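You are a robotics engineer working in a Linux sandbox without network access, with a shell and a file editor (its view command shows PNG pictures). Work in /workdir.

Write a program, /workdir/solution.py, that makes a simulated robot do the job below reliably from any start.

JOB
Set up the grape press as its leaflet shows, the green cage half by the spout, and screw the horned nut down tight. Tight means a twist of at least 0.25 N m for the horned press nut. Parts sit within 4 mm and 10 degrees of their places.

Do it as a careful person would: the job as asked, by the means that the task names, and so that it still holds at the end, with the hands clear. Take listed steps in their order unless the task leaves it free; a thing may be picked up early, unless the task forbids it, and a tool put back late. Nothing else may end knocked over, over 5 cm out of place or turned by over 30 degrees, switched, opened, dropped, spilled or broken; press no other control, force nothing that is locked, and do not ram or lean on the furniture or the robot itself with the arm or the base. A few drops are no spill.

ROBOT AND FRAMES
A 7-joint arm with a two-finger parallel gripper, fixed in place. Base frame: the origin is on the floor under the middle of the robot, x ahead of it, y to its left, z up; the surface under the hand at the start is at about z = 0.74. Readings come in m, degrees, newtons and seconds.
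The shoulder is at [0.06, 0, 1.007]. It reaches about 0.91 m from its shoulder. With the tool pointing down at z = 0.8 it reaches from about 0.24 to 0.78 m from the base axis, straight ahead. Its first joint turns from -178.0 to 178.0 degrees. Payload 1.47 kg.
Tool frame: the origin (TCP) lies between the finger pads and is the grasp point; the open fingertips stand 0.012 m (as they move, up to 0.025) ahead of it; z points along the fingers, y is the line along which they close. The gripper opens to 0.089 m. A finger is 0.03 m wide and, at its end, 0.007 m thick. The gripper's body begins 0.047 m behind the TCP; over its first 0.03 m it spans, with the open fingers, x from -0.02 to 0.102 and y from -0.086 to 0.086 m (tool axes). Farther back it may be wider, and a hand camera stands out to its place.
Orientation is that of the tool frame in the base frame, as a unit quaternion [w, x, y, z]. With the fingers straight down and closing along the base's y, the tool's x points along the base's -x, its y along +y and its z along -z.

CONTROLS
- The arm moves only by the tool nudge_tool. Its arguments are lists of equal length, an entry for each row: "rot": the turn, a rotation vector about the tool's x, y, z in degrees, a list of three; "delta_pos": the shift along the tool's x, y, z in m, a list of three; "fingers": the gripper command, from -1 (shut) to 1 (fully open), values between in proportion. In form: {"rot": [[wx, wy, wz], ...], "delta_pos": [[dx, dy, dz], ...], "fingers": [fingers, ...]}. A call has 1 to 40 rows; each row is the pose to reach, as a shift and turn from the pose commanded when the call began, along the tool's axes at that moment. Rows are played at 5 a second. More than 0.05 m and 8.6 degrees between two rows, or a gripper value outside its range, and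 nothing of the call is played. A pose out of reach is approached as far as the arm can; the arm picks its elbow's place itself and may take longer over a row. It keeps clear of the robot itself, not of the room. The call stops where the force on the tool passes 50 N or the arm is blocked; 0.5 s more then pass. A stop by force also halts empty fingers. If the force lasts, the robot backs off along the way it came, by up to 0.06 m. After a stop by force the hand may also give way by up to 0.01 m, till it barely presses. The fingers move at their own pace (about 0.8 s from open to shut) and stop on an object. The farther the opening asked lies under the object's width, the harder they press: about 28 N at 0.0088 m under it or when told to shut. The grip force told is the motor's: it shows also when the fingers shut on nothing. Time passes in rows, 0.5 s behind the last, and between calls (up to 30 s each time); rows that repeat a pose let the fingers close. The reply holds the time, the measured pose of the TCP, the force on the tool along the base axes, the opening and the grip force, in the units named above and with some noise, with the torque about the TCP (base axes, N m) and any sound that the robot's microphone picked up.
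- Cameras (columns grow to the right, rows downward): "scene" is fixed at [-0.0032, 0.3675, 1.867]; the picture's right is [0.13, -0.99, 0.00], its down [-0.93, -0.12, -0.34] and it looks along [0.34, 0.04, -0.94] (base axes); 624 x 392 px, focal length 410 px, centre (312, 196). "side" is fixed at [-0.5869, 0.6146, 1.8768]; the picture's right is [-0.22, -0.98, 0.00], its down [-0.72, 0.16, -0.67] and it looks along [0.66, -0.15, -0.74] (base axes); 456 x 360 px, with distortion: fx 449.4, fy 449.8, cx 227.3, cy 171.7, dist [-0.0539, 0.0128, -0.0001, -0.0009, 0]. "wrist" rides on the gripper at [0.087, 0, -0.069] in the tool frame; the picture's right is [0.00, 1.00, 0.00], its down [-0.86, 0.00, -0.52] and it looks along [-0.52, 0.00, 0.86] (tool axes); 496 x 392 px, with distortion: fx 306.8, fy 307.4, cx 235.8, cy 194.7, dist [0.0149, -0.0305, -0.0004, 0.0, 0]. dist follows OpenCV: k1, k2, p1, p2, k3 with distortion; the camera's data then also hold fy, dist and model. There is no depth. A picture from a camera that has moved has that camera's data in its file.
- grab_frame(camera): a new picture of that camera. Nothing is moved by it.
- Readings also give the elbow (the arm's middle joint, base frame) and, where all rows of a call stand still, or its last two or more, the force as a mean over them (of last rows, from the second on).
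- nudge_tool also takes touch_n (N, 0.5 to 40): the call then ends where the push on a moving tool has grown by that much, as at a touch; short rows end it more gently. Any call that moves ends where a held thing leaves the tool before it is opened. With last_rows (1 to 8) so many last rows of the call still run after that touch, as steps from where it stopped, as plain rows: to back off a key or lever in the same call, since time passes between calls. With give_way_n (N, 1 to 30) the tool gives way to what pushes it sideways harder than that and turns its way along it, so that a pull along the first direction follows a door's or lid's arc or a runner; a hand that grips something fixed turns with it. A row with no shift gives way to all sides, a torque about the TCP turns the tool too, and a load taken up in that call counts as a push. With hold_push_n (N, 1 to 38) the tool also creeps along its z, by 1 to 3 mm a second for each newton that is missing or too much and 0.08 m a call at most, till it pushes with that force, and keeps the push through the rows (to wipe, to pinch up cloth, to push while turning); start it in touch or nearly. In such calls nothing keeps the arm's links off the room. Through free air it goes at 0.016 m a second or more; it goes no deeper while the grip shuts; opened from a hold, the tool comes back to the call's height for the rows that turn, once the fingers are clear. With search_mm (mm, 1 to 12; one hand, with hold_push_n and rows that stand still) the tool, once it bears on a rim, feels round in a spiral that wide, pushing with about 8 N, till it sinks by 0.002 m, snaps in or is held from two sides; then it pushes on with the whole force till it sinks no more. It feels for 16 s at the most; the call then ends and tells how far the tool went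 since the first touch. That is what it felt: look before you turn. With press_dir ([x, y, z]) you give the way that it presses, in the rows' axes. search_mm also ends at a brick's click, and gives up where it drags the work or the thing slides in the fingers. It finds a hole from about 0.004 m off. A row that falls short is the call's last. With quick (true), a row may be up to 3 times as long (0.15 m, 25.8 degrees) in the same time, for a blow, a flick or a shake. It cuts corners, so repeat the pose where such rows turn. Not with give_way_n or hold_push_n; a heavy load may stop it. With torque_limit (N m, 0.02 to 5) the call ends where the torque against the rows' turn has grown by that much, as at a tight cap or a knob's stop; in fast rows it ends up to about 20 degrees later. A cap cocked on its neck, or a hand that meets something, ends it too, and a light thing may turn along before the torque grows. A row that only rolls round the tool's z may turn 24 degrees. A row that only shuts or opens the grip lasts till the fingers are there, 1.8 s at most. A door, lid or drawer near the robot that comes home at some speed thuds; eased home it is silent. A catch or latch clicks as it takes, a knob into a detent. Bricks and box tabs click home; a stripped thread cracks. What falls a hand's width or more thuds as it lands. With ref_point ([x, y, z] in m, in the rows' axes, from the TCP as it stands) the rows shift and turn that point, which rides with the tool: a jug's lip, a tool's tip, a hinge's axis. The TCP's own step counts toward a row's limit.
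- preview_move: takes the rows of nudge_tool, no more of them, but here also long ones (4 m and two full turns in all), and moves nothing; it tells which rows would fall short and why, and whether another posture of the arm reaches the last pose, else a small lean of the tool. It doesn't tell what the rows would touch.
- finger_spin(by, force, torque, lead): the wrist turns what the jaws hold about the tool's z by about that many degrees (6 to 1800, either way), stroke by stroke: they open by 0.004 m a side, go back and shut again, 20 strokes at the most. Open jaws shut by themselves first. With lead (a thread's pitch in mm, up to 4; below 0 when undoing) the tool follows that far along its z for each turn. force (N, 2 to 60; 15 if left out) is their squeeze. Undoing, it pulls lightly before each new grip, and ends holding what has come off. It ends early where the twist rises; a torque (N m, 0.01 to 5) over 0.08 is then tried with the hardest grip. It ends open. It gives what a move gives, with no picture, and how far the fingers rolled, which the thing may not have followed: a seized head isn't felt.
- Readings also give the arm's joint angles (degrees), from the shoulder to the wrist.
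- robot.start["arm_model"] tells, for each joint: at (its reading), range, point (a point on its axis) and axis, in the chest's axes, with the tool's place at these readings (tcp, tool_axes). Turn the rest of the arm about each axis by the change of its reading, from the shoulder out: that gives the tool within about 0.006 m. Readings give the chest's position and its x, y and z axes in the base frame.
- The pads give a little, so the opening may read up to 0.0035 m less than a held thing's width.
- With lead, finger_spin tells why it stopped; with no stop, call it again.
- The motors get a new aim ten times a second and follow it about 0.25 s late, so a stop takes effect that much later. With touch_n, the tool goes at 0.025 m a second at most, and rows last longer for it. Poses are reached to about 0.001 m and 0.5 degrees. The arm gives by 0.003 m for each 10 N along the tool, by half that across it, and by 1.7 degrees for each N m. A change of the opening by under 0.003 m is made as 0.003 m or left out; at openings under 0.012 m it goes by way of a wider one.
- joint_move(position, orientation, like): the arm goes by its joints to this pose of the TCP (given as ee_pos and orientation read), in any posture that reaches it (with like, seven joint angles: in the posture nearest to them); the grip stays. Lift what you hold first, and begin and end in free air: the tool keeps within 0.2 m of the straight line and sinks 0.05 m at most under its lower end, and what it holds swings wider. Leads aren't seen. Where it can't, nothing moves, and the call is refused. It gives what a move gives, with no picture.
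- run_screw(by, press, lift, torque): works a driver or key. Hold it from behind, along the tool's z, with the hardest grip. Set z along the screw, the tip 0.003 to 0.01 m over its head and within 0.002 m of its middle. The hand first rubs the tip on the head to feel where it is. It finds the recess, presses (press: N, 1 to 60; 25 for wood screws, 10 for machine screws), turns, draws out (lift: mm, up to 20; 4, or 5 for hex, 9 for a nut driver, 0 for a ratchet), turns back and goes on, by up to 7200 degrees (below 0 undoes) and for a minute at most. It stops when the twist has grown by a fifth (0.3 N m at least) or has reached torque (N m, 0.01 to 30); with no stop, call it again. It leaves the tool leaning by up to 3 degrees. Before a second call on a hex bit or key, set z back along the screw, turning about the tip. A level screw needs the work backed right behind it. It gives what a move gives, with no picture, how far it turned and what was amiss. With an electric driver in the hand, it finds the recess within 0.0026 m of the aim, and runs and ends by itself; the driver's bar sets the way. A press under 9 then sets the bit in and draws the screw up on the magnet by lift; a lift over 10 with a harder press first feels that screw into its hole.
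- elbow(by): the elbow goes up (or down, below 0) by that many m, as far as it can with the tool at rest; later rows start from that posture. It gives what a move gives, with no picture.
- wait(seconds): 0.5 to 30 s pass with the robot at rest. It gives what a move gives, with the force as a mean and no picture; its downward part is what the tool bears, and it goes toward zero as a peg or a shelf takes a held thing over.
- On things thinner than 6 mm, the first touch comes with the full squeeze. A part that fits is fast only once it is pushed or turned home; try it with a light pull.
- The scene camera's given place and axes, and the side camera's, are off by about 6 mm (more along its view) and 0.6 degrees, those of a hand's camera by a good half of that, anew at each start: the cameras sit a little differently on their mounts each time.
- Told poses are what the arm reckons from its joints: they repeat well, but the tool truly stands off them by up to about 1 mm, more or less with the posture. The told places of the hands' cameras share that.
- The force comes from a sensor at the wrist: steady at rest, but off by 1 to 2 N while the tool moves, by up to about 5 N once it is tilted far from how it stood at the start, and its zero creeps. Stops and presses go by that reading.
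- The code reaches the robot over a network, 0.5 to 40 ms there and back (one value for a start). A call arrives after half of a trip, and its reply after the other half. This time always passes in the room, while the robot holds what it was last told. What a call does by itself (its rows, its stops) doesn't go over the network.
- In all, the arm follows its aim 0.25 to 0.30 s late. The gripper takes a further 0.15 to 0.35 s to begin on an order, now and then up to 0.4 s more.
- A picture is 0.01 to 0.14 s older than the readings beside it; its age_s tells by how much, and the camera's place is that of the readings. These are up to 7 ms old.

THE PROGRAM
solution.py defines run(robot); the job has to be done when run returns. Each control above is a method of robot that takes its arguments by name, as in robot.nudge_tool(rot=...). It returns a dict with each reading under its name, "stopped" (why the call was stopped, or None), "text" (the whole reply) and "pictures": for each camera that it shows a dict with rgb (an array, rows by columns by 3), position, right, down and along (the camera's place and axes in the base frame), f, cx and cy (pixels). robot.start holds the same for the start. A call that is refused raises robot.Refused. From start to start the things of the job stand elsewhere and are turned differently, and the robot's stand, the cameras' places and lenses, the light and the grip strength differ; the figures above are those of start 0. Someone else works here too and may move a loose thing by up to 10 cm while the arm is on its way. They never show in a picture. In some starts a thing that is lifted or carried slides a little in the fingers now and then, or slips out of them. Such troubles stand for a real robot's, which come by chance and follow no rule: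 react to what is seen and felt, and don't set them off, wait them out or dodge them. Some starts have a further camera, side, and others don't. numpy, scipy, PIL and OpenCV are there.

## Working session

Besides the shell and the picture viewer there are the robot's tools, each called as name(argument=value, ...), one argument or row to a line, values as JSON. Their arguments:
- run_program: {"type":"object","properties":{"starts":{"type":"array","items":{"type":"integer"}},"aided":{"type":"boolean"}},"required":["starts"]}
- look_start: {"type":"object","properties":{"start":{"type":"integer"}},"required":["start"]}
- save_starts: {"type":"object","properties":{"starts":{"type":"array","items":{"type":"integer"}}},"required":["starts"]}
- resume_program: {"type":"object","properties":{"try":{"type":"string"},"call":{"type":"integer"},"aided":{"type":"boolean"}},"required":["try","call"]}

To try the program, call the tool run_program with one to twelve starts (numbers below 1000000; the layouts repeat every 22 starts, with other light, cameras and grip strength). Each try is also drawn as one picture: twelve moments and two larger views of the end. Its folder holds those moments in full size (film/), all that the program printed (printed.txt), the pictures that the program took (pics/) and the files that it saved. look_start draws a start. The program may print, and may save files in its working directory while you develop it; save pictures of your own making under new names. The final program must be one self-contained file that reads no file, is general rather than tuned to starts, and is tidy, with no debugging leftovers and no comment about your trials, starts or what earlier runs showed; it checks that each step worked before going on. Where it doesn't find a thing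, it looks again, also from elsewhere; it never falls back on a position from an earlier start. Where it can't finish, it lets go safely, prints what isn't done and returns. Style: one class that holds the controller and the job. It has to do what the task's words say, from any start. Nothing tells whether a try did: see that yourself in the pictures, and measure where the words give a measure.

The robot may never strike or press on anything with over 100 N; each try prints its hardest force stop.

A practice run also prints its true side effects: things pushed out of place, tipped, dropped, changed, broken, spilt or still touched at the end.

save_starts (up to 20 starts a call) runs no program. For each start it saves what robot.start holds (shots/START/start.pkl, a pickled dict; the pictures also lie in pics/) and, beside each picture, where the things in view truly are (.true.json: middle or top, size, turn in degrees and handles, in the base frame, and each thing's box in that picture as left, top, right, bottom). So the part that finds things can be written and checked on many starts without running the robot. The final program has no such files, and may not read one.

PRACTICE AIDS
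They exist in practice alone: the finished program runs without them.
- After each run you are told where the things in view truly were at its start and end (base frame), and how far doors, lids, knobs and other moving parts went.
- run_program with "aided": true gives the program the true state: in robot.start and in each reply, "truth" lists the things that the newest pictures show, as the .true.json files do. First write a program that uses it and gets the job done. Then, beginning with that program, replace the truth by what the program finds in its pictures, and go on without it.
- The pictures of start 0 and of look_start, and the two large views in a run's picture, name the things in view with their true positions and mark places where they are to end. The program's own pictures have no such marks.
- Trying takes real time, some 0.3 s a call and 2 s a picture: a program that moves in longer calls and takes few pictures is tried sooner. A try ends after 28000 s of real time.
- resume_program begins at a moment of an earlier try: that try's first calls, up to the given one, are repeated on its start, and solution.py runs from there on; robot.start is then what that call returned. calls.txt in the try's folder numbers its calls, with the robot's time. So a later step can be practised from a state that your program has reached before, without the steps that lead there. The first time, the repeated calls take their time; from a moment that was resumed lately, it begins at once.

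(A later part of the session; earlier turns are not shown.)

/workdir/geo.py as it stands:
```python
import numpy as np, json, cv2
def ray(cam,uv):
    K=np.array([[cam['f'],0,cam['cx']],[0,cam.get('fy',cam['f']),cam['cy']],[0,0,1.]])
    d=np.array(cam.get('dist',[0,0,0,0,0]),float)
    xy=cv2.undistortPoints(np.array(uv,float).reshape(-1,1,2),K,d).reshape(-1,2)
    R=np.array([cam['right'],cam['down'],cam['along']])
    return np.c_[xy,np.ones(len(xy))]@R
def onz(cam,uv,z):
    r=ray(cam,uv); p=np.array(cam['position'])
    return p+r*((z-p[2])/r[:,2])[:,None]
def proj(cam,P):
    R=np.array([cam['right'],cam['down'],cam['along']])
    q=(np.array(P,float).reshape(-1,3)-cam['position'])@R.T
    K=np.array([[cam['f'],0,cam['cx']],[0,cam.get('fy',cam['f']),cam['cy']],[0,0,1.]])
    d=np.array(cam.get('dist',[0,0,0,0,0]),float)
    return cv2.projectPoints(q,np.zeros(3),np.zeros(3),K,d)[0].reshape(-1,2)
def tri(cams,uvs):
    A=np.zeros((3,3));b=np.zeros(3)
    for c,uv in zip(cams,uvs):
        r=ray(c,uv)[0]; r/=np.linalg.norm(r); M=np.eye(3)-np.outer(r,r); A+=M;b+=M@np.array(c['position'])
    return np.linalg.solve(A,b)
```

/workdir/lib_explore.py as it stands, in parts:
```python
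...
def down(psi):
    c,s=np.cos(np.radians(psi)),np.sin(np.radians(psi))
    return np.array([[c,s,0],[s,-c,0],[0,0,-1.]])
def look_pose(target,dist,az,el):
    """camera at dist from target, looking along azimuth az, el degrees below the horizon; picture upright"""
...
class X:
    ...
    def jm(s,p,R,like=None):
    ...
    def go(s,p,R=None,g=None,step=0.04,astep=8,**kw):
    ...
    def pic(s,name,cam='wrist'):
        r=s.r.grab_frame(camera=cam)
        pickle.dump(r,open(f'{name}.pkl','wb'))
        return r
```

```bash
cd /workdir; python3 -c "
from geo import *
import pickle
for st in (7,17):
    c=json.load(open(f'shots/{st}/pics/000_scene.json'))
    im=cv2.imread(f'shots/{st}/pics/000_scene.png')
    xs=np.arange(1.1,-0.3,-0.0015);ys=np.arange(1.0,-0.7,-0.0015)
    Y,X=np.meshgrid(ys,xs)
    uv=proj(c,np.c_[X.ravel(),Y.ravel(),np.full(X.size,0.74)]).reshape(*X.shape,2).astype(np.float32)
    o=cv2.remap(im,uv[...,0],uv[...,1],cv2.INTER_CUBIC)
    for v in np.arange(-0.7,1.1,0.1):
        r=int((1.1-v)/0.0015);cc=int((1.0-v)/0.0015)
        cv2.line(o,(0,r),(2000,r),(0,255,255),1);cv2.putText(o,'%.1f'%v,(0,r),0,0.5,(0,255,255))
        cv2.line(o,(cc,0),(cc,2000),(0,255,255),1);cv2.putText(o,'%.1f'%v,(cc,12),0,0.5,(0,255,255))
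    cv2.imwrite(f'v/o{st}.png',o)
"; python3 -c "
import json
for t in json.load(open('/workdir/shots/7/pics/000_scene.true.json'))['things']: print(t)"
```

```text
{'name': 'black-banded cage half', 'centre': [0.617, 0.223, 0.781], 'size': [0.208, 0.09, 0.082], 'yaw': -96.0, 'tilt': 0, 'foot_top_z': [0.74, 0.822], 'box': [216, 72, 275, 123]}
{'name': 'green-banded cage half', 'centre': [0.48, 0.252, 0.781], 'size': [0.208, 0.09, 0.082], 'yaw': -100.0, 'tilt': 0, 'foot_top_z': [0.74, 0.822], 'box': [187, 138, 240, 156]}
{'name': 'half-moon board', 'centre': [0.613, -0.157, 0.756], 'size': [0.136, 0.067, 0.033], 'yaw': -90.0, 'tilt': 0, 'foot_top_z': [0.74, 0.773], 'box': [326, 154, 370, 188]}
{'name': 'half-moon board', 'centre': [0.654, -0.402, 0.756], 'size': [0.136, 0.067, 0.033], 'yaw': -84.0, 'tilt': 0, 'foot_top_z': [0.74, 0.773], 'box': [408, 183, 456, 216]}
{'name': 'press block', 'centre': [0.401, -0.139, 0.752], 'size': [0.1, 0.024, 0.024], 'yaw': -23.0, 'tilt': 0, 'foot_top_z': [0.74, 0.764], 'box': [292, 210, 326, 240]}
{'name': 'press block', 'centre': [0.489, -0.199, 0.752], 'size': [0.1, 0.024, 0.024], 'yaw': 2.0, 'tilt': 0, 'foot_top_z': [0.74, 0.764], 'box': [332, 191, 356, 227]}
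{'name': 'press block', 'centre': [0.469, -0.261, 0.752], 'size': [0.1, 0.024, 0.024], 'yaw': 13.0, 'tilt': 0, 'foot_top_z': [0.74, 0.764], 'box': [351, 207, 369, 245]}
{'name': 'press block', 'centre': [0.51, -0.321, 0.752], 'size': [0.1, 0.024, 0.024], 'yaw': 0.0, 'tilt': 0, 'foot_top_z': [0.74, 0.764], 'box': [374, 206, 399, 242]}
{'name': 'press block', 'centre': [0.459, -0.382, 0.752], 'size': [0.1, 0.024, 0.024], 'yaw': 5.0, 'tilt': 0, 'foot_top_z': [0.74, 0.764], 'box': [387, 231, 409, 269]}
{'name': 'press block', 'centre': [0.405, -0.457, 0.752], 'size': [0.1, 0.024, 0.024], 'yaw': 37.0, 'tilt': 0, 'foot_top_z': [0.74, 0.764], 'box': [406, 262, 423, 301]}
{'name': 'spindle sleeve', 'centre': [0.309, -0.095, 0.77], 'size': [0.024, 0.024, 0.06], 'yaw': -61.0, 'tilt': 0, 'foot_top_z': [0.74, 0.8], 'box': [272, 237, 282, 251]}
{'name': 'red pressure plate', 'centre': [0.332, 0.205, 0.75], 'size': [0.084, 0.048, 0.02], 'yaw': -99.0, 'tilt': 0, 'foot_top_z': [0.74, 0.76]}
{'name': 'brass thrust ring', 'centre': [0.416, 0.073, 0.744], 'size': [0.036, 0.036, 0.009], 'yaw': -116.0, 'tilt': 0, 'foot_top_z': [0.74, 0.749], 'box': [240, 179, 253, 192]}
{'name': 'cage pin', 'centre': [0.355, -0.251, 0.779], 'size': [0.016, 0.016, 0.077], 'yaw': -90.0, 'tilt': 2, 'foot_top_z': [0.74, 0.817], 'box': [335, 251, 341, 259]}
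{'name': 'cage pin', 'centre': [0.355, -0.294, 0.779], 'size': [0.016, 0.016, 0.077], 'yaw': -90.0, 'tilt': 2, 'foot_top_z': [0.74, 0.817], 'box': [349, 259, 356, 268]}
{'name': 'brass spout strainer', 'centre': [0.355, -0.345, 0.775], 'size': [0.034, 0.008, 0.039], 'yaw': 0.0, 'tilt': 0, 'foot_top_z': [0.756, 0.795], 'box': [365, 268, 374, 281]}
```

View /workdir/v/o7.png

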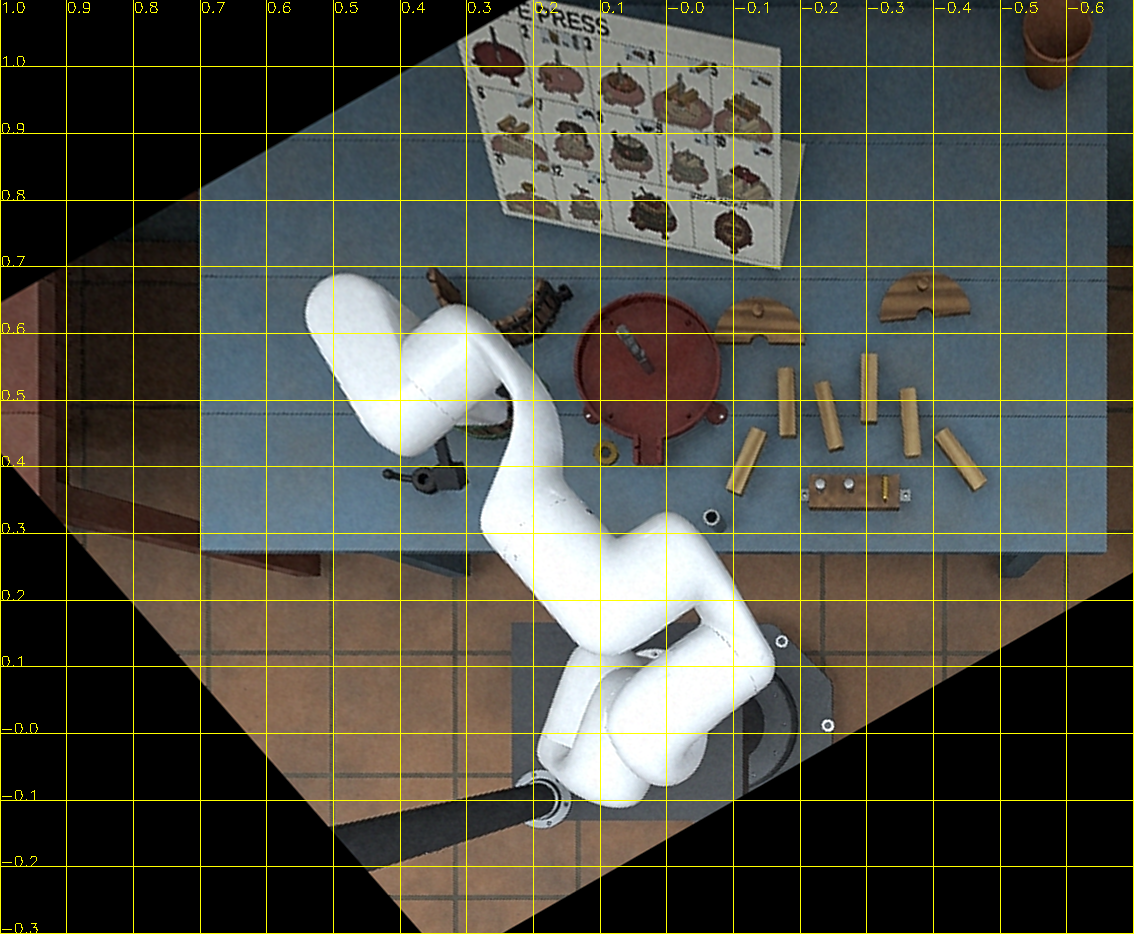

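```bash
cd /workdir; cat lib_explore.py > solution.py; cat >> solution.py <<'E'
def run(robot):
    x=X(robot)
    def view(name,t,dist,az,el,hop=False):
        p,R=look_pose(t,dist,az,el)
        if hop:
            x.go(np.r_[x.p[:2],max(x.p[2],1.03)])
            x.go(np.r_[p[:2],max(p[2],1.03)],R)
        x.go(p,R); x.pic(name)
    x.jm([0.45,0,1.1],down(0),like=[0,-10,0,100,0,90,0])
    B=(0.545,0.02,0.79)
    view('base0',B,0.36,0,90)
    view('base1',B,0.34,0,121)
    view('base2',B,0.34,70,121)
    view('base3',B,0.34,140,121)
    view('base4',B,0.34,-70,121,True)
    view('base5',B,0.34,-140,121)
    S=(0.425,0.022,0.79)
    view('spout0',S,0.16,-150,105,True)
    view('spout1',S,0.16,-90,90)
    view('spout2',S,0.16,-90,121)
    view('spout3',S,0.16,-150,135)
    K=(0.355,-0.3,0.78)
    view('rack0',K,0.2,0,90,True)
    view('rack1',K,0.2,0,140)
    view('rack2',(0.355,-0.345,0.78),0.16,-90,140)
    view('rack3',(0.355,-0.345,0.78),0.16,-90,70)
    view('board0',(0.654,-0.402,0.756),0.18,-30,90,True)
    view('board1',(0.654,-0.402,0.756),0.18,-90,135)
    view('sleeve0',(0.309,-0.095,0.77),0.18,0,135,True)
    view('ring0',(0.416,0.073,0.744),0.18,150,135,True)
    view('plate0',(0.332,0.205,0.75),0.16,60,90,True)
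    view('plate1',(0.332,0.205,0.75),0.16,0,135)
    N=(0.365,0.35,0.755)
    view('nut0',N,0.17,45,90,True)
    view('nut1',N,0.17,0,145)
    view('nut2',N,0.17,90,145)
    G=(0.48,0.252,0.79)
    view('green0',G,0.24,0,90,True)
    view('green1',G,0.24,0,135)
    view('green2',G,0.24,90,135)
    view('green3',G,0.24,170,140)
    view('green4',G,0.24,-90,135,True)
    G=(0.617,0.223,0.79)
    view('black0',G,0.24,0,90,True)
    view('black1',G,0.24,60,125)
    view('black2',G,0.24,170,135)
    view('black3',G,0.24,-80,135,True)
    bl=np.array([0.772,0.235,0.74]);br=np.array([0.697,-0.18,0.74])
    n=np.cross(br-bl,[0,0,-1]);n/=np.linalg.norm(n); print(n)
    up=n*0.127+[0,0,0.285]
    def L(u,v): return bl+(br-bl)*u+up*v
    view('leaf0',L(0.85,0.2),0.2,-11,50,True)
    view('leaf1',L(0.85,0.17),0.16,-11,50)
    view('leaf2',L(0.8,0.65),0.16,-11,40)
E
```

```text
(no output)
```

run_program(
  starts=[7],
)

```text
start 7: the program ran to its end; ended at 117 s after 97 calls; force stops 3, the hardest at 66 N; side effects: none; picture: runs/005_start7/film.png
truly, at the start (base frame, m): black-banded cage half middle [0.617, 0.223, 0.781], turned -96.0 degrees; green-banded cage half middle [0.48, 0.252, 0.781], turned -100.0 degrees; half-moon board middle [0.613, -0.157, 0.756], turned -90.0 degrees; half-moon board middle [0.654, -0.402, 0.756], turned -84.0 degrees; press block middle [0.401, -0.139, 0.752], turned -23.0 degrees; press block middle [0.489, -0.199, 0.752], turned 2.0 degrees; press block middle [0.469, -0.261, 0.752], turned 13.0 degrees; press block middle [0.51, -0.321, 0.752], turned 0.0 degrees; press block middle [0.459, -0.382, 0.752], turned 5.0 degrees; press block middle [0.405, -0.457, 0.752], turned 37.0 degrees; spindle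 sleeve middle [0.309, -0.095, 0.77], turned -61.0 degrees; red pressure plate middle [0.332, 0.205, 0.75], turned -99.0 degrees; brass thrust ring middle [0.416, 0.073, 0.744], turned -116.0 degrees; cage pin middle [0.355, -0.251, 0.779], turned -90.0 degrees; cage pin middle [0.355, -0.294, 0.779], turned -90.0 degrees; brass spout strainer middle [0.355, -0.345, 0.775], turned 0.0 degrees
truly, at the end (base frame, m): black-banded cage half middle [0.622, 0.228, 0.781], turned -95.0 degrees; green-banded cage half middle [0.506, 0.391, 0.781], turned -62.0 degrees; half-moon board middle [0.613, -0.157, 0.756], turned -90.0 degrees; half-moon board middle [0.654, -0.402, 0.756], turned -84.0 degrees; press block middle [0.401, -0.139, 0.752], turned -23.0 degrees; press block middle [0.489, -0.199, 0.752], turned 2.0 degrees; press block middle [0.469, -0.261, 0.752], turned 13.0 degrees; press block middle [0.51, -0.321, 0.752], turned 0.0 degrees; press block middle [0.459, -0.382, 0.752], turned 5.0 degrees; press block middle [0.405, -0.457, 0.752], turned 37.0 degrees; spindle sleeve middle [0.31, -0.095, 0.77], turned -62.0 degrees; red pressure plate middle [0.293, 0.204, 0.75], turned -67.0 degrees; brass thrust ring middle [0.416, 0.073, 0.744], turned -116.0 degrees; cage pin middle [0.355, -0.251, 0.779], turned -90.0 degrees; cage pin middle [0.355, -0.294, 0.779], turned -90.0 degrees; brass spout strainer middle [0.355, -0.345, 0.775], turned 0.0 degrees
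go None [0.3836, 0.3636, 0.8681] [-0.9, -0.1, 0.2] [175.3, -67.0, -95.7, 89.5, -52.0, 103.7, 39.8] 85.7
go None [0.3435, 0.2191, 0.8683] [0.5, 0.5, -0.3] [135.1, -35.5, -74.8, 142.6, -63.8, 80.4, 144.4] 88.8
go None [0.3447, 0.2184, 0.7663] [0.5, -1.4, 6.8] [158.0, -36.2, -104.6, 143.0, -75.8, 70.7, 155.2] 90.0
go None [0.4179, 0.1425, 0.7552] [-4.4, 1.3, 7.3] [116.1, -59.4, -103.0, 136.3, -60.2, 55.7, 102.5] 91.7
go None [0.4211, 0.2379, 0.7549] [-1.8, -4.9, 8.1] [147.8, -66.5, -102.5, 117.9, -65.9, 80.5, 34.3] 94.7
go stopped in row 11: the force on the tool passed its limit at 50 N (the readings are from after the stop); the commanded pose is now the measured one [0.3519, 0.2508, 0.7553] [-0.3, 1.6, 2.7] [151.7, -63.9, -97.8, 133.8, -79.8, 84.8, -7.0] 97.4
go None [0.3514, 0.2505, 1.0293] [-0.3, 0.4, 0.0] [143.8, -51.8, -62.6, 115.1, -52.5, 110.4, -20.5] 99.3
go None [0.4668, 0.1904, 1.0297] [0.0, 0.3, 0.0] [157.3, -110.4, -30.4, 115.1, -90.4, 137.6, -175.5] 104.0
go None [0.4668, 0.1903, 1.0243] [0.0, 0.0, 0.0] [157.7, -111.7, -30.2, 115.9, -91.5, 138.1, -175.6] 104.8
go None [0.4659, 0.1906, 1.1405] [0.5, 0.0, 0.0] [155.2, -87.7, -31.8, 96.9, -77.9, 133.0, -175.6] 106.0
go None [0.4674, 0.1901, 1.1401] [0.0, 0.0, -0.1] [167.0, -93.1, -21.3, 96.1, -88.8, 145.2, -175.5] 106.9
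go None [0.4778, 0.229, 1.0969] [-0.2, 0.3, 0.2] [162.3, -94.7, -32.5, 99.5, -86.8, 134.5, -175.3] 108.0
go None [0.478, 0.2291, 1.0972] [0.0, 0.1, 0.0] [162.3, -94.6, -32.5, 99.5, -86.8, 134.5, -175.3] 108.7
go None [0.478, 0.2291, 1.0972] [-0.1, 0.1, -0.1] [162.3, -94.6, -32.5, 99.5, -86.8, 134.5, -175.3] 109.5
go None [0.4761, 0.2297, 1.1372] [0.0, 0.0, -0.6] [170.2, -91.3, -24.8, 92.4, -91.5, 142.1, -175.4] 110.5
go None [0.4761, 0.2297, 1.1368] [0.2, 0.0, -0.5] [170.2, -91.3, -24.8, 92.4, -91.5, 142.1, -175.4] 111.2
go None [0.4763, 0.2285, 1.0199] [0.1, 0.6, 0.3] [155.2, -105.0, -39.6, 111.8, -89.0, 128.8, -175.5] 112.5
[ 0.98405906 -0.177842    0.        ]
go None [0.4765, 0.2293, 1.1369] [0.2, 0.5, -0.4] [166.6, -89.6, -28.4, 92.3, -87.6, 138.3, -175.4] 113.7
go None [0.4763, 0.2295, 1.137] [0.1, 0.3, -0.2] [166.6, -89.5, -28.5, 92.3, -87.7, 138.3, -175.5] 114.4
go None [0.4789, 0.2412, 1.1334] [-0.1, 0.5, -0.3] [166.4, -88.6, -30.8, 91.4, -87.0, 136.0, -175.2] 115.2
go None [0.4888, 0.2764, 1.1069] [0.3, 0.2, 0.0] [165.8, -88.4, -37.9, 91.6, -86.8, 129.1, -175.5] 116.3
go None [0.4872, 0.2534, 1.0981] [0.3, 0.1, 0.1] [166.2, -91.9, -34.3, 93.6, -88.8, 134.3, -175.6] 117.0
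```

```bash
cd /workdir; cat runs/005_start7/printed.txt | cut -c1-190
```

```text
jm None [0.4502, -0.0, 1.1002] [2.1, -16.8, -1.6, 112.3, -0.6, 84.5, 0.5] 3.5
go None [0.5064, 0.0199, 1.0465] [0.7, 0.7, 0.3] [0.1, -27.6, 2.8, 142.1, -0.8, 34.5, 3.7] 4.8
go None [0.6331, 0.0207, 1.0135] [0.0, 0.2, 0.0] [0.1, 19.0, 2.4, 84.9, -0.8, 75.8, 2.7] 7.0
go None [0.5747, 0.1026, 1.0124] [-0.1, 0.5, 0.4] [0.0, 9.4, 12.3, 98.3, -2.1, 72.5, -57.1] 10.2
go None [0.4773, 0.0768, 1.0127] [0.0, 0.3, 0.0] [-0.9, -10.2, 10.6, 120.1, 1.8, 70.1, -131.3] 12.5
go None [0.477, 0.0767, 1.0296] [0.0, 0.1, 0.1] [-0.9, -10.5, 10.4, 117.7, 1.8, 72.9, -131.1] 13.3
go None [0.5339, -0.0042, 1.0289] [-0.2, -0.1, -0.2] [130.4, -93.3, -44.7, 99.9, -84.2, 135.1, -175.5] 18.1
go None [0.5337, -0.0043, 1.0121] [0.0, 0.0, 0.1] [129.1, -95.1, -46.2, 102.4, -85.0, 133.9, -175.3] 18.8
go None [0.5138, 0.095, 1.0122] [-0.1, 0.4, 0.3] [136.5, -91.4, -50.0, 104.7, -79.6, 129.0, -92.4] 21.2
go None [0.5132, 0.0952, 1.0301] [-0.2, 0.1, 0.0] [137.2, -89.0, -49.1, 102.3, -78.0, 129.5, -92.7] 21.9
go None [0.5616, 0.1555, 1.0301] [-0.2, -0.3, 0.1] [152.2, -84.5, -53.3, 74.5, -74.4, 128.1, -87.4] 23.1
go None [0.5614, 0.1563, 0.8542] [-0.5, -0.1, 0.2] [140.2, -99.0, -69.5, 94.3, -80.8, 111.8, -89.3] 24.6
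go None [0.5769, 0.1851, 0.8463] [-0.7, -0.7, 0.2] [171.5, -86.0, -80.3, 52.8, -80.8, 129.7, -157.1] 26.8
go None [0.5452, 0.1706, 0.858] [0.1, 0.4, -0.1] [138.0, -97.6, -70.8, 109.1, -91.2, 110.7, -141.1] 28.2
go None [0.5323, 0.1753, 0.8568] [0.1, 0.3, 0.2] [137.3, -96.4, -72.6, 119.9, -100.9, 112.5, -74.9] 30.4
go None [0.5321, 0.1741, 1.0294] [0.0, 0.4, 0.3] [145.6, -81.1, -56.3, 103.6, -86.7, 123.7, -78.0] 32.8
go None [0.2062, 0.1202, 1.0299] [0.0, 0.3, 0.4] [165.0, -86.5, -41.1, 135.1, -33.0, 148.5, -152.5] 38.1
go None [0.2051, 0.1198, 0.876] [0.1, 0.1, 0.4] [153.1, -101.5, -62.5, 155.8, -58.0, 141.7, -159.8] 39.5
go None [0.2156, 0.0996, 0.8756] [0.0, 0.2, 0.3] [137.3, -115.4, -53.8, 162.6, -60.7, 141.9, -175.4] 40.6
go None [0.1852, 0.0961, 0.853] [0.5, 0.3, 0.6] [127.2, -100.6, -50.6, 177.5, -62.0, 124.8, -138.4] 42.4
go None [0.2155, 0.1438, 0.7989] [-0.8, 0.2, -0.1] [175.2, -106.5, -99.8, 111.4, -47.1, 153.6, -93.6] 44.8
go None [0.2135, 0.1472, 0.8051] [-1.2, 0.3, 0.3] [175.3, -114.3, -95.6, 109.6, -43.8, 159.0, -83.8] 45.5
go None [0.2327, 0.1368, 0.8176] [-0.9, 0.4, 0.3] [174.3, -111.2, -95.6, 111.6, -43.9, 161.6, -90.6] 46.3
go stopped in row 4: the force on the tool passed its limit at 66 N (the readings are from after the stop); the commanded pose is now the measured one [0.2459, 0.0779, 0.7689] [-0.7, 0.4, 0.
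go None [0.36, -0.0654, 0.7906] [-0.3, 0.4, 0.5] [113.1, -70.4, -93.3, 152.1, -94.1, 122.3, -175.0] 49.3
go None [0.359, 0.1088, 0.8722] [-0.2, 0.2, 0.4] [149.4, -66.6, -86.3, 128.7, -67.4, 130.2, -159.9] 51.6
go stopped in row 6: the force on the tool passed its limit at 50 N (the readings are from after the stop); the commanded pose is now the measured one [0.297, 0.1611, 0.7675] [-0.3, 0.3, 0.5
go stopped in row 3: the arm was blocked (forearm on something outside); the commanded pose is now the measured one [0.3021, 0.1305, 0.7796] [-0.4, 0.2, 0.3] [151.3, -108.1, -84.3, 133.6, -8
go None [0.3018, 0.1331, 1.0299] [-0.4, 0.1, 0.2] [161.1, -80.0, -58.0, 114.5, -42.7, 155.4, -168.7] 57.1
go None [0.3927, 0.0886, 1.03] [-0.4, -0.1, 0.1] [112.2, -76.2, -46.2, 133.0, -62.5, 113.2, -77.2] 61.5
go None [0.3935, 0.0869, 0.8264] [0.0, 0.3, 0.2] [103.5, -88.6, -76.5, 153.7, -90.8, 98.9, -74.0] 64.0
go None [0.3934, 0.0889, 1.031] [0.3, 0.1, -0.2] [112.5, -76.4, -46.1, 132.8, -62.6, 113.4, -77.4] 65.8
go None [0.3126, 0.1738, 1.0298] [0.4, 0.2, 0.0] [91.0, -87.3, -41.4, 155.9, -51.2, 75.4, 14.5] 69.1
go None [0.3124, 0.1726, 0.8066] [0.4, 0.3, 0.0] [77.9, -84.8, -97.7, 173.1, -104.0, 53.8, 13.2] 70.8
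go None [0.3444, 0.2059, 0.8166] [-0.5, 0.0, 0.3] [126.3, -72.7, -86.0, 136.0, -61.2, 83.1, 79.6] 73.4
go None [0.3442, 0.2073, 1.0303] [-0.7, -0.1, 0.1] [128.0, -62.9, -60.5, 116.9, -38.3, 104.1, 78.6] 75.3
go None [0.3381, 0.3246, 1.0291] [0.5, 0.5, -0.1] [131.0, -71.5, -53.2, 140.6, -75.5, 79.1, 56.1] 77.6
go None [0.3373, 0.3236, 0.8192] [0.4, 0.3, -0.5] [131.5, -75.5, -89.0, 153.2, -112.0, 63.8, 68.9] 79.4
go None [0.396, 0.3512, 0.8231] [-1.1, -0.4, 0.1] [160.6, -78.7, -91.8, 100.0, -55.9, 91.1, 79.4] 82.0
go None [0.3833, 0.3654, 0.8233] [-1.1, -0.2, 0.2] [175.4, -74.7, -94.7, 90.8, -59.3, 103.7, 41.5] 83.9
go None [0.3836, 0.3636, 0.8681] [-0.9, -0.1, 0.2] [175.3, -67.0, -95.7, 89.5, -52.0, 103.7, 39.8] 85.7
go None [0.3435, 0.2191, 0.8683] [0.5, 0.5, -0.3] [135.1, -35.5, -74.8, 142.6, -63.8, 80.4, 144.4] 88.8
go None [0.3447, 0.2184, 0.7663] [0.5, -1.4, 6.8] [158.0, -36.2, -104.6, 143.0, -75.8, 70.7, 155.2] 90.0
go None [0.4179, 0.1425, 0.7552] [-4.4, 1.3, 7.3] [116.1, -59.4, -103.0, 136.3, -60.2, 55.7, 102.5] 91.7
go None [0.4211, 0.2379, 0.7549] [-1.8, -4.9, 8.1] [147.8, -66.5, -102.5, 117.9, -65.9, 80.5, 34.3] 94.7
go stopped in row 11: the force on the tool passed its limit at 50 N (the readings are from after the stop); the commanded pose is now the measured one [0.3519, 0.2508, 0.7553] [-0.3, 1.6, 2
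go None [0.3514, 0.2505, 1.0293] [-0.3, 0.4, 0.0] [143.8, -51.8, -62.6, 115.1, -52.5, 110.4, -20.5] 99.3
go None [0.4668, 0.1904, 1.0297] [0.0, 0.3, 0.0] [157.3, -110.4, -30.4, 115.1, -90.4, 137.6, -175.5] 104.0
go None [0.4668, 0.1903, 1.0243] [0.0, 0.0, 0.0] [157.7, -111.7, -30.2, 115.9, -91.5, 138.1, -175.6] 104.8
go None [0.4659, 0.1906, 1.1405] [0.5, 0.0, 0.0] [155.2, -87.7, -31.8, 96.9, -77.9, 133.0, -175.6] 106.0
go None [0.4674, 0.1901, 1.1401] [0.0, 0.0, -0.1] [167.0, -93.1, -21.3, 96.1, -88.8, 145.2, -175.5] 106.9
go None [0.4778, 0.229, 1.0969] [-0.2, 0.3, 0.2] [162.3, -94.7, -32.5, 99.5, -86.8, 134.5, -175.3] 108.0
go None [0.478, 0.2291, 1.0972] [0.0, 0.1, 0.0] [162.3, -94.6, -32.5, 99.5, -86.8, 134.5, -175.3] 108.7
go None [0.478, 0.2291, 1.0972] [-0.1, 0.1, -0.1] [162.3, -94.6, -32.5, 99.5, -86.8, 134.5, -175.3] 109.5
go None [0.4761, 0.2297, 1.1372] [0.0, 0.0, -0.6] [170.2, -91.3, -24.8, 92.4, -91.5, 142.1, -175.4] 110.5
go None [0.4761, 0.2297, 1.1368] [0.2, 0.0, -0.5] [170.2, -91.3, -24.8, 92.4, -91.5, 142.1, -175.4] 111.2
go None [0.4763, 0.2285, 1.0199] [0.1, 0.6, 0.3] [155.2, -105.0, -39.6, 111.8, -89.0, 128.8, -175.5] 112.5
[ 0.98405906 -0.177842    0.        ]
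go None [0.4765, 0.2293, 1.1369] [0.2, 0.5, -0.4] [166.6, -89.6, -28.4, 92.3, -87.6, 138.3, -175.4] 113.7
go None [0.4763, 0.2295, 1.137] [0.1, 0.3, -0.2] [166.6, -89.5, -28.5, 92.3, -87.7, 138.3, -175.5] 114.4
go None [0.4789, 0.2412, 1.1334] [-0.1, 0.5, -0.3] [166.4, -88.6, -30.8, 91.4, -87.0, 136.0, -175.2] 115.2
go None [0.4888, 0.2764, 1.1069] [0.3, 0.2, 0.0] [165.8, -88.4, -37.9, 91.6, -86.8, 129.1, -175.5] 116.3
go None [0.4872, 0.2534, 1.0981] [0.3, 0.1, 0.1] [166.2, -91.9, -34.3, 93.6, -88.8, 134.3, -175.6] 117.0
```

View /workdir/runs/005_start7/film.png

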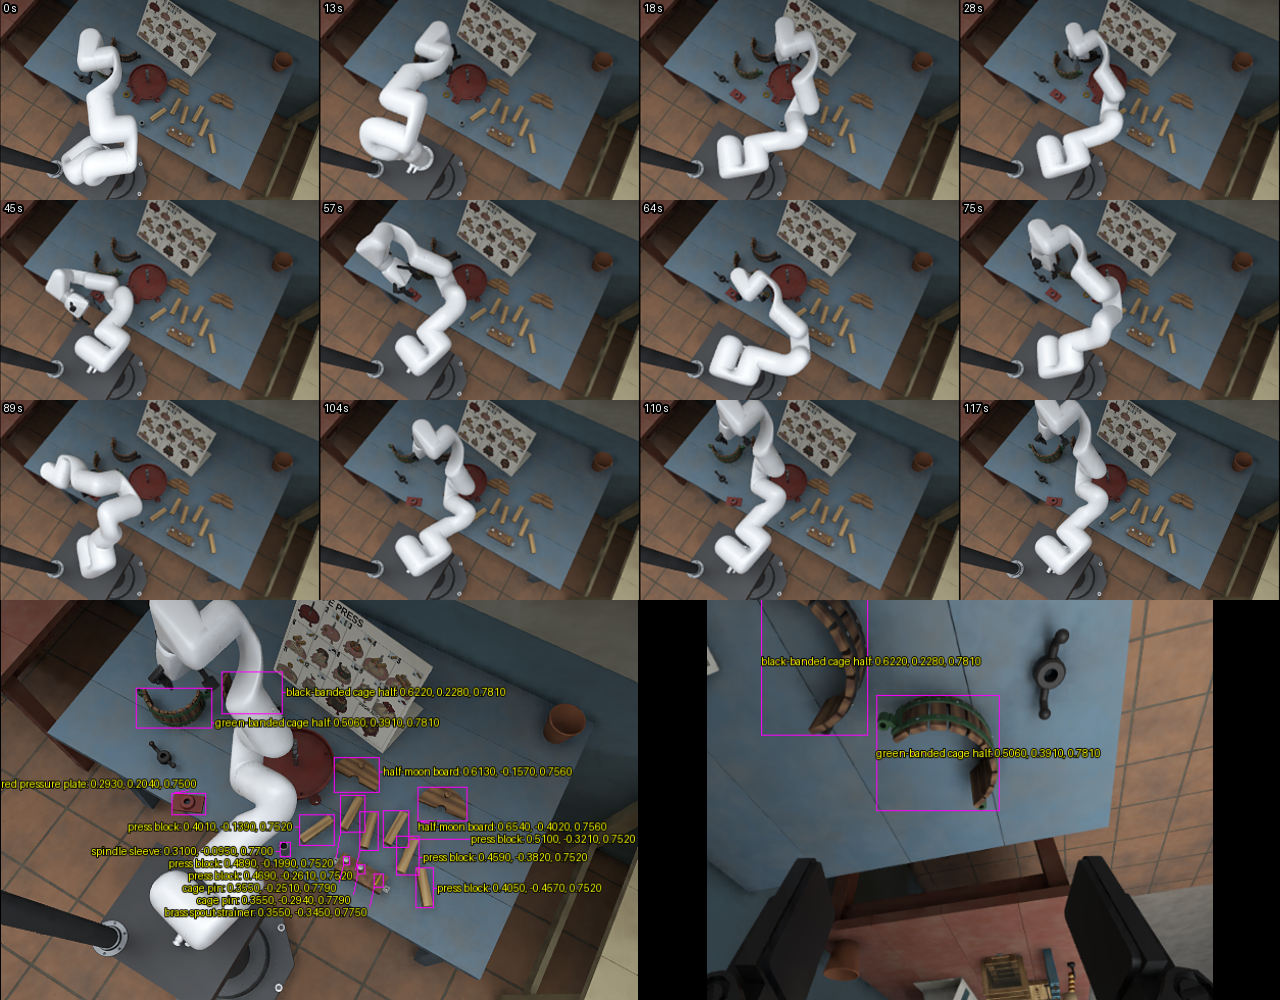

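```bash
cd /workdir; cat > lib_explore.py <<'E'
import numpy as np, cv2, pickle
from scipy.spatial.transform import Rotation as Rot
CAM_P=np.array([0.087,0,-0.0698]); CAM_TILT=31.17
def quat(R):
    x,y,z,w=Rot.from_matrix(R).as_quat(); return [float(w),float(x),float(y),float(z)]
def mat(q):
    w,x,y,z=q; return Rot.from_quat([x,y,z,w]).as_matrix()
def down(psi,pitch=0):
    c,s=np.cos(np.radians(psi)),np.sin(np.radians(psi))
    return np.array([[c,s,0],[s,-c,0],[0,0,-1.]])@Rot.from_euler('y',pitch,degrees=True).as_matrix()
def look_pose(target,dist,az,el):
    pitch=90+CAM_TILT-el
    R=down(az,pitch); along=R@[-np.sin(np.radians(CAM_TILT)),0,np.cos(np.radians(CAM_TILT))]
    return np.array(target)-along*dist-R@CAM_P,az,pitch
class X:
    def __init__(s,robot):
        s.r=robot; s.last=robot.start; s.p=np.array(s.last['ee_pos']); s.R=mat(s.last['orientation']); s.g=1.0
        s.psi=np.degrees(np.arctan2(s.R[1,0],s.R[0,0])); s.pitch=0; s.quiet=False
    def show(s,tag):
        l=s.last
        if not s.quiet or l['stopped']: print(tag,(l['stopped'] or '')[:70],l['ee_pos'],'F',l['contact_force'],'M',l['moment'],'w',l['gripper_width'],l['grip_force'],l['joint angles'],l['time_s'])
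    def jm(s,p,psi,pitch=0,like=None):
        az=np.degrees(np.arctan2(p[1],p[0]-0.06))
        like=like or [az,-10,0,100,0,90,az-psi]
        R=down(psi,pitch)
        s.last=s.r.joint_move(position=[float(v) for v in p],orientation=quat(R),like=[float(v) for v in like])
        s.p,s.R,s.psi,s.pitch=np.array(p,float),R,psi,pitch
        s.show('jm')
    def go(s,p=None,psi=None,pitch=None,g=None,step=0.04,astep=8,hold=0,**kw):
        p=s.p if p is None else np.array(p,float)
        psi=s.psi if psi is None else psi; pitch=s.pitch if pitch is None else pitch
        g=s.g if g is None else g
        n=int(max(1,np.ceil(np.linalg.norm(p-s.p)/step),np.ceil(np.hypot(psi-s.psi,pitch-s.pitch)/astep)))
        ts=list(np.arange(1,n+1)/n)+[1.0]*hold
        P=[(s.p+t*(p-s.p),s.psi+t*(psi-s.psi),s.pitch+t*(pitch-s.pitch)) for t in ts]
        for k in range(0,len(P),40):
            Q=P[k:k+40]
            s.last=s.r.nudge_tool(rot=[Rot.from_matrix(s.R.T@down(a,b)).as_rotvec(degrees=True).tolist() for _,a,b in Q],delta_pos=[(s.R.T@(q-s.p)).tolist() for q,_,_ in Q],fingers=[float(g)]*len(Q),**kw)
            s.g=g
            if s.last['stopped']:
                s.p=np.array(s.last['ee_pos']); s.R=mat(s.last['orientation']); s.psi,s.pitch=Q[-1][1:]; break
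            s.p,s.psi,s.pitch=Q[-1]; s.R=down(s.psi,s.pitch)
        s.show('go')
        if np.linalg.norm(s.p-s.last['ee_pos'])>0.01: raise RuntimeError('fell short '+s.last['text'])
        return s.last
    def pic(s,name,cam='wrist'):
        r=s.r.grab_frame(camera=cam)
        d=dict(r['pictures'][cam]); d['tcp']=s.last['ee_pos']; d['q']=s.last['orientation']; d['width']=s.last['gripper_width']; d['truth']=r.get('truth')
        pickle.dump(d,open(f'{name}.pkl','wb'))
        return r
    def view(s,name,t,dist,az,el,hop=False,H=1.03):
        p,a,b=look_pose(t,dist,az,el)
        if hop:
            s.go(np.r_[s.p[:2],max(s.p[2],H)])
            s.go(np.r_[p[:2],max(p[2],H)],a,b)
        s.go(p,a,b); return s.pic(name)
E
cat lib_explore.py > solution.py; cat >> solution.py <<'E'
def run(robot):
    x=X(robot); view=x.view
    x.jm([0.45,0,1.1],0)
    B=(0.545,0.02,0.79)
    view('base0',B,0.36,0,90)
    view('base1',B,0.34,0,121)
    view('base2',B,0.34,70,121)
    view('base3',B,0.34,150,121)
    view('base4',B,0.34,-70,121,True)
    view('base5',B,0.34,-150,121)
    S=(0.425,0.022,0.79)
    view('spout0',S,0.17,-150,105,True)
    view('spout1',S,0.17,-90,90)
    view('spout2',S,0.17,-90,121)
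    view('spout3',S,0.17,-150,130)
    K=(0.355,-0.3,0.78)
    view('rack0',K,0.2,0,90,True)
    view('rack1',K,0.22,0,135)
    view('rack2',(0.355,-0.345,0.78),0.18,-90,135)
    view('rack3',(0.355,-0.345,0.78),0.18,-90,70)
    view('board0',(0.654,-0.402,0.756),0.18,-30,90,True)
    view('board1',(0.654,-0.402,0.756),0.18,-120,130)
    view('sleeve0',(0.309,-0.095,0.77),0.2,0,130,True)
    view('ring0',(0.416,0.073,0.744),0.18,120,125,True)
    view('plate0',(0.332,0.205,0.75),0.16,90,90,True)
    view('plate1',(0.332,0.205,0.75),0.18,0,130)
    N=(0.365,0.35,0.755)
    view('nut0',N,0.17,90,90,True)
    view('nut1',N,0.2,0,135)
    view('nut2',N,0.2,90,135)
    G=(0.48,0.252,0.79)
    view('green0',G,0.24,0,90,True)
    view('green1',G,0.24,0,130)
    view('green2',G,0.24,90,130)
    view('green3',G,0.24,175,130)
    view('green4',G,0.26,-90,130,True)
    G=(0.617,0.223,0.79)
    view('black0',G,0.24,0,90,True)
    view('black1',G,0.24,60,125)
    view('black2',G,0.24,170,130)
    view('black3',G,0.26,-80,130,True)
    bl=np.array([0.772,0.235,0.74]);br=np.array([0.697,-0.18,0.74])
    n=np.cross(br-bl,[0,0,-1]);n/=np.linalg.norm(n); print(n)
    up=n*0.127+[0,0,0.285]
    def L(u,v): return bl+(br-bl)*u+up*v
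    view('leaf0',L(0.85,0.2),0.2,-11,55,True)
    view('leaf1',L(0.85,0.17),0.16,-11,55)
    view('leaf2',L(0.8,0.65),0.16,-11,45)
E
```

```text
(no output)
```

run_program(
  starts=[7],
)

```text
start 7: the program crashed; ended at 57 s after 42 calls; force stops 0; side effects: none; picture: runs/006_start7/film.png
truly, at the start (base frame, m): black-banded cage half middle [0.617, 0.223, 0.781], turned -96.0 degrees; green-banded cage half middle [0.48, 0.252, 0.781], turned -100.0 degrees; half-moon board middle [0.613, -0.157, 0.756], turned -90.0 degrees; half-moon board middle [0.654, -0.402, 0.756], turned -84.0 degrees; press block middle [0.401, -0.139, 0.752], turned -23.0 degrees; press block middle [0.489, -0.199, 0.752], turned 2.0 degrees; press block middle [0.469, -0.261, 0.752], turned 13.0 degrees; press block middle [0.51, -0.321, 0.752], turned 0.0 degrees; press block middle [0.459, -0.382, 0.752], turned 5.0 degrees; press block middle [0.405, -0.457, 0.752], turned 37.0 degrees; spindle sleeve middle [0.309, -0.095, 0.77], turned -61.0 degrees; red pressure plate middle [0.332, 0.205, 0.75], turned -99.0 degrees; brass thrust ring middle [0.416, 0.073, 0.744], turned -116.0 degrees; cage pin middle [0.355, -0.251, 0.779], turned -90.0 degrees; cage pin middle [0.355, -0.294, 0.779], turned -90.0 degrees; brass spout strainer middle [0.355, -0.345, 0.775], turned 0.0 degrees
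truly, at the end (base frame, m): black-banded cage half middle [0.617, 0.223, 0.781], turned -96.0 degrees; green-banded cage half middle [0.48, 0.252, 0.781], turned -100.0 degrees; half-moon board middle [0.613, -0.157, 0.756], turned -90.0 degrees; half-moon board middle [0.654, -0.402, 0.756], turned -84.0 degrees; press block middle [0.401, -0.139, 0.752], turned -23.0 degrees; press block middle [0.489, -0.199, 0.752], turned 2.0 degrees; press block middle [0.469, -0.261, 0.752], turned 13.0 degrees; press block middle [0.51, -0.321, 0.752], turned 0.0 degrees; press block middle [0.459, -0.382, 0.752], turned 5.0 degrees; press block middle [0.405, -0.457, 0.752], turned 37.0 degrees; spindle sleeve middle [0.309, -0.095, 0.77], turned -61.0 degrees; red pressure plate middle [0.332, 0.205, 0.75], turned -99.0 degrees; brass thrust ring middle [0.416, 0.073, 0.744], turned -116.0 degrees; cage pin middle [0.355, -0.251, 0.779], turned -90.0 degrees; cage pin middle [0.355, -0.294, 0.779], turned -90.0 degrees; brass spout strainer middle [0.355, -0.345, 0.775], turned 0.0 degrees
 0.1 [13.2, -50.2, -80.8, 153.6, -44.3, 30.2, -31.3] 39.5
go  [0.4095, -0.3001, 0.8889] F [-0.5, 0.1, 0.1] M [0.0, -0.07, -0.02] w 0.0889 0.1 [82.0, -28.0, -110.5, 112.7, -34.1, 73.9, -13.7] 41.4
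go  [0.3552, -0.371, 0.8603] F [0.2, -0.1, 0.1] M [-0.01, 0.02, 0.01] w 0.0889 0.1 [77.6, -25.2, -127.4, 112.9, -12.8, 62.7, 46.1] 44.3
go  [0.3548, -0.2829, 0.8373] F [-0.4, 0.6, 0.3] M [-0.01, -0.04, 0.05] w 0.0889 0.0 [64.7, 24.9, -94.3, 153.1, -78.9, 21.0, 139.0] 46.7
go  [0.3549, -0.2832, 1.0299] F [-0.6, 0.0, 0.4] M [0.03, -0.05, 0.05] w 0.0889 0.1 [115.4, 36.9, -146.1, 150.2, -38.0, 38.2, 84.2] 48.3
go  [0.6205, -0.3828, 1.0294] F [0.6, 0.4, -0.1] M [-0.07, 0.07, -0.06] w 0.0889 0.0 [114.4, -21.9, -144.2, 95.2, -16.5, 36.3, 5.3] 50.6
go  [0.6208, -0.3827, 0.8304] F [0.0, 0.6, 0.2] M [-0.06, 0.03, -0.06] w 0.0889 0.1 [123.9, -37.4, -158.8, 104.3, -34.0, 11.1, 19.3] 52.3
go  [0.6429, -0.4172, 0.8371] F [0.3, 0.0, -0.2] M [-0.01, 0.03, -0.02] w 0.0889 0.0 [136.2, -73.4, -154.8, 24.5, -15.4, 84.6, 85.6] 56.3
go  [0.6431, -0.4171, 0.8374] F [-0.1, 0.4, -0.1] M [-0.06, -0.01, -0.02] w 0.0889 0.1 [136.6, -74.2, -154.7, 22.9, -15.5, 85.3, 85.4] 57.0
Traceback (most recent call last):
  File "solution.py", line 79, in run
    view('sleeve0',(0.309,-0.095,0.77),0.2,0,130,True)
    ~~~~^^^^^^^^^^^^^^^^^^^^^^^^^^^^^^^^^^^^^^^^^^^^^^
  File "solution.py", line 54, in view
    s.go(np.r_[s.p[:2],max(s.p[2],H)])
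    ~~~~^^^^^^^^^^^^^^^^^^^^^^^^^^^^^^
  File "solution.py", line 44, in go
    if np.linalg.norm(s.p-s.last['ee_pos'])>0.01: raise RuntimeError('fell short '+s.last['text'])
                                                  ^^^^^^^^^^^^^^^^^^^^^^^^^^^^^^^^^^^^^^^^^^^^^^^^
RuntimeError: fell short time_s: 57.0
ee_pos: [0.6431, -0.4171, 0.8374]
orientation: [0.068, -0.498, 0.864, 0.036]
contact_force: [-0.1, 0.4, -0.1]
moment: [-0.06, -0.01, -0.02]
gripper_width: 0.0889
grip_force: 0.1
joint angles: [136.6, -74.2, -154.7, 22.9, -15.5, 85.3, 85.4]
elbow: [0.29, -0.1862, 1.041]
out of reach, approached as far as the arm can: row 1 (row 1: the arm is stretched; short by 0.039 m and 0.0 degrees)
joints allow a turn about the tool's z of: [90.0, -260.0]
chest position: [0.0003, 0.0001, 1.0068]
chest axes: [[1.0, 0.0, 0.0], [0.0, 1.0, 0.0], [0.0, 0.0, 1.0]]
```

```bash
cd /workdir; cat > sheet.py <<'E'
import cv2,pickle,numpy as np,sys
def load(p): 
    d=pickle.load(open(p,'rb')); return d
def sheet(run,names,out,f=2,cols=2,gain=1.3):
    ims=[]
    for n in names:
        i=load(f'{run}/{n}.pkl')['rgb'][...,::-1]
        i=np.clip(255*(i/255.)**0.8*gain,0,255).astype(np.uint8)
        i=cv2.resize(i,None,fx=f,fy=f,interpolation=cv2.INTER_CUBIC); cv2.putText(i,n,(5,20),0,0.7,(0,255,255),2); ims.append(i)
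    while len(ims)%cols: ims.append(ims[0]*0)
    cv2.imwrite(out,np.vstack([np.hstack(ims[k:k+cols]) for k in range(0,len(ims),cols)]))
if __name__=='__main__':
    sheet(sys.argv[1],sys.argv[5:],sys.argv[2],float(sys.argv[3]),int(sys.argv[4]),1.1)
E
python3 sheet.py runs/006_start7 v/a.png 1.3 3 base0 base1 base2 base3 base4 base5; python3 sheet.py runs/006_start7 v/b.png 1.3 3 spout0 spout1 spout2 spout3 rack0 rack1 rack2 rack3 board0;
```

```text
(no output)
```

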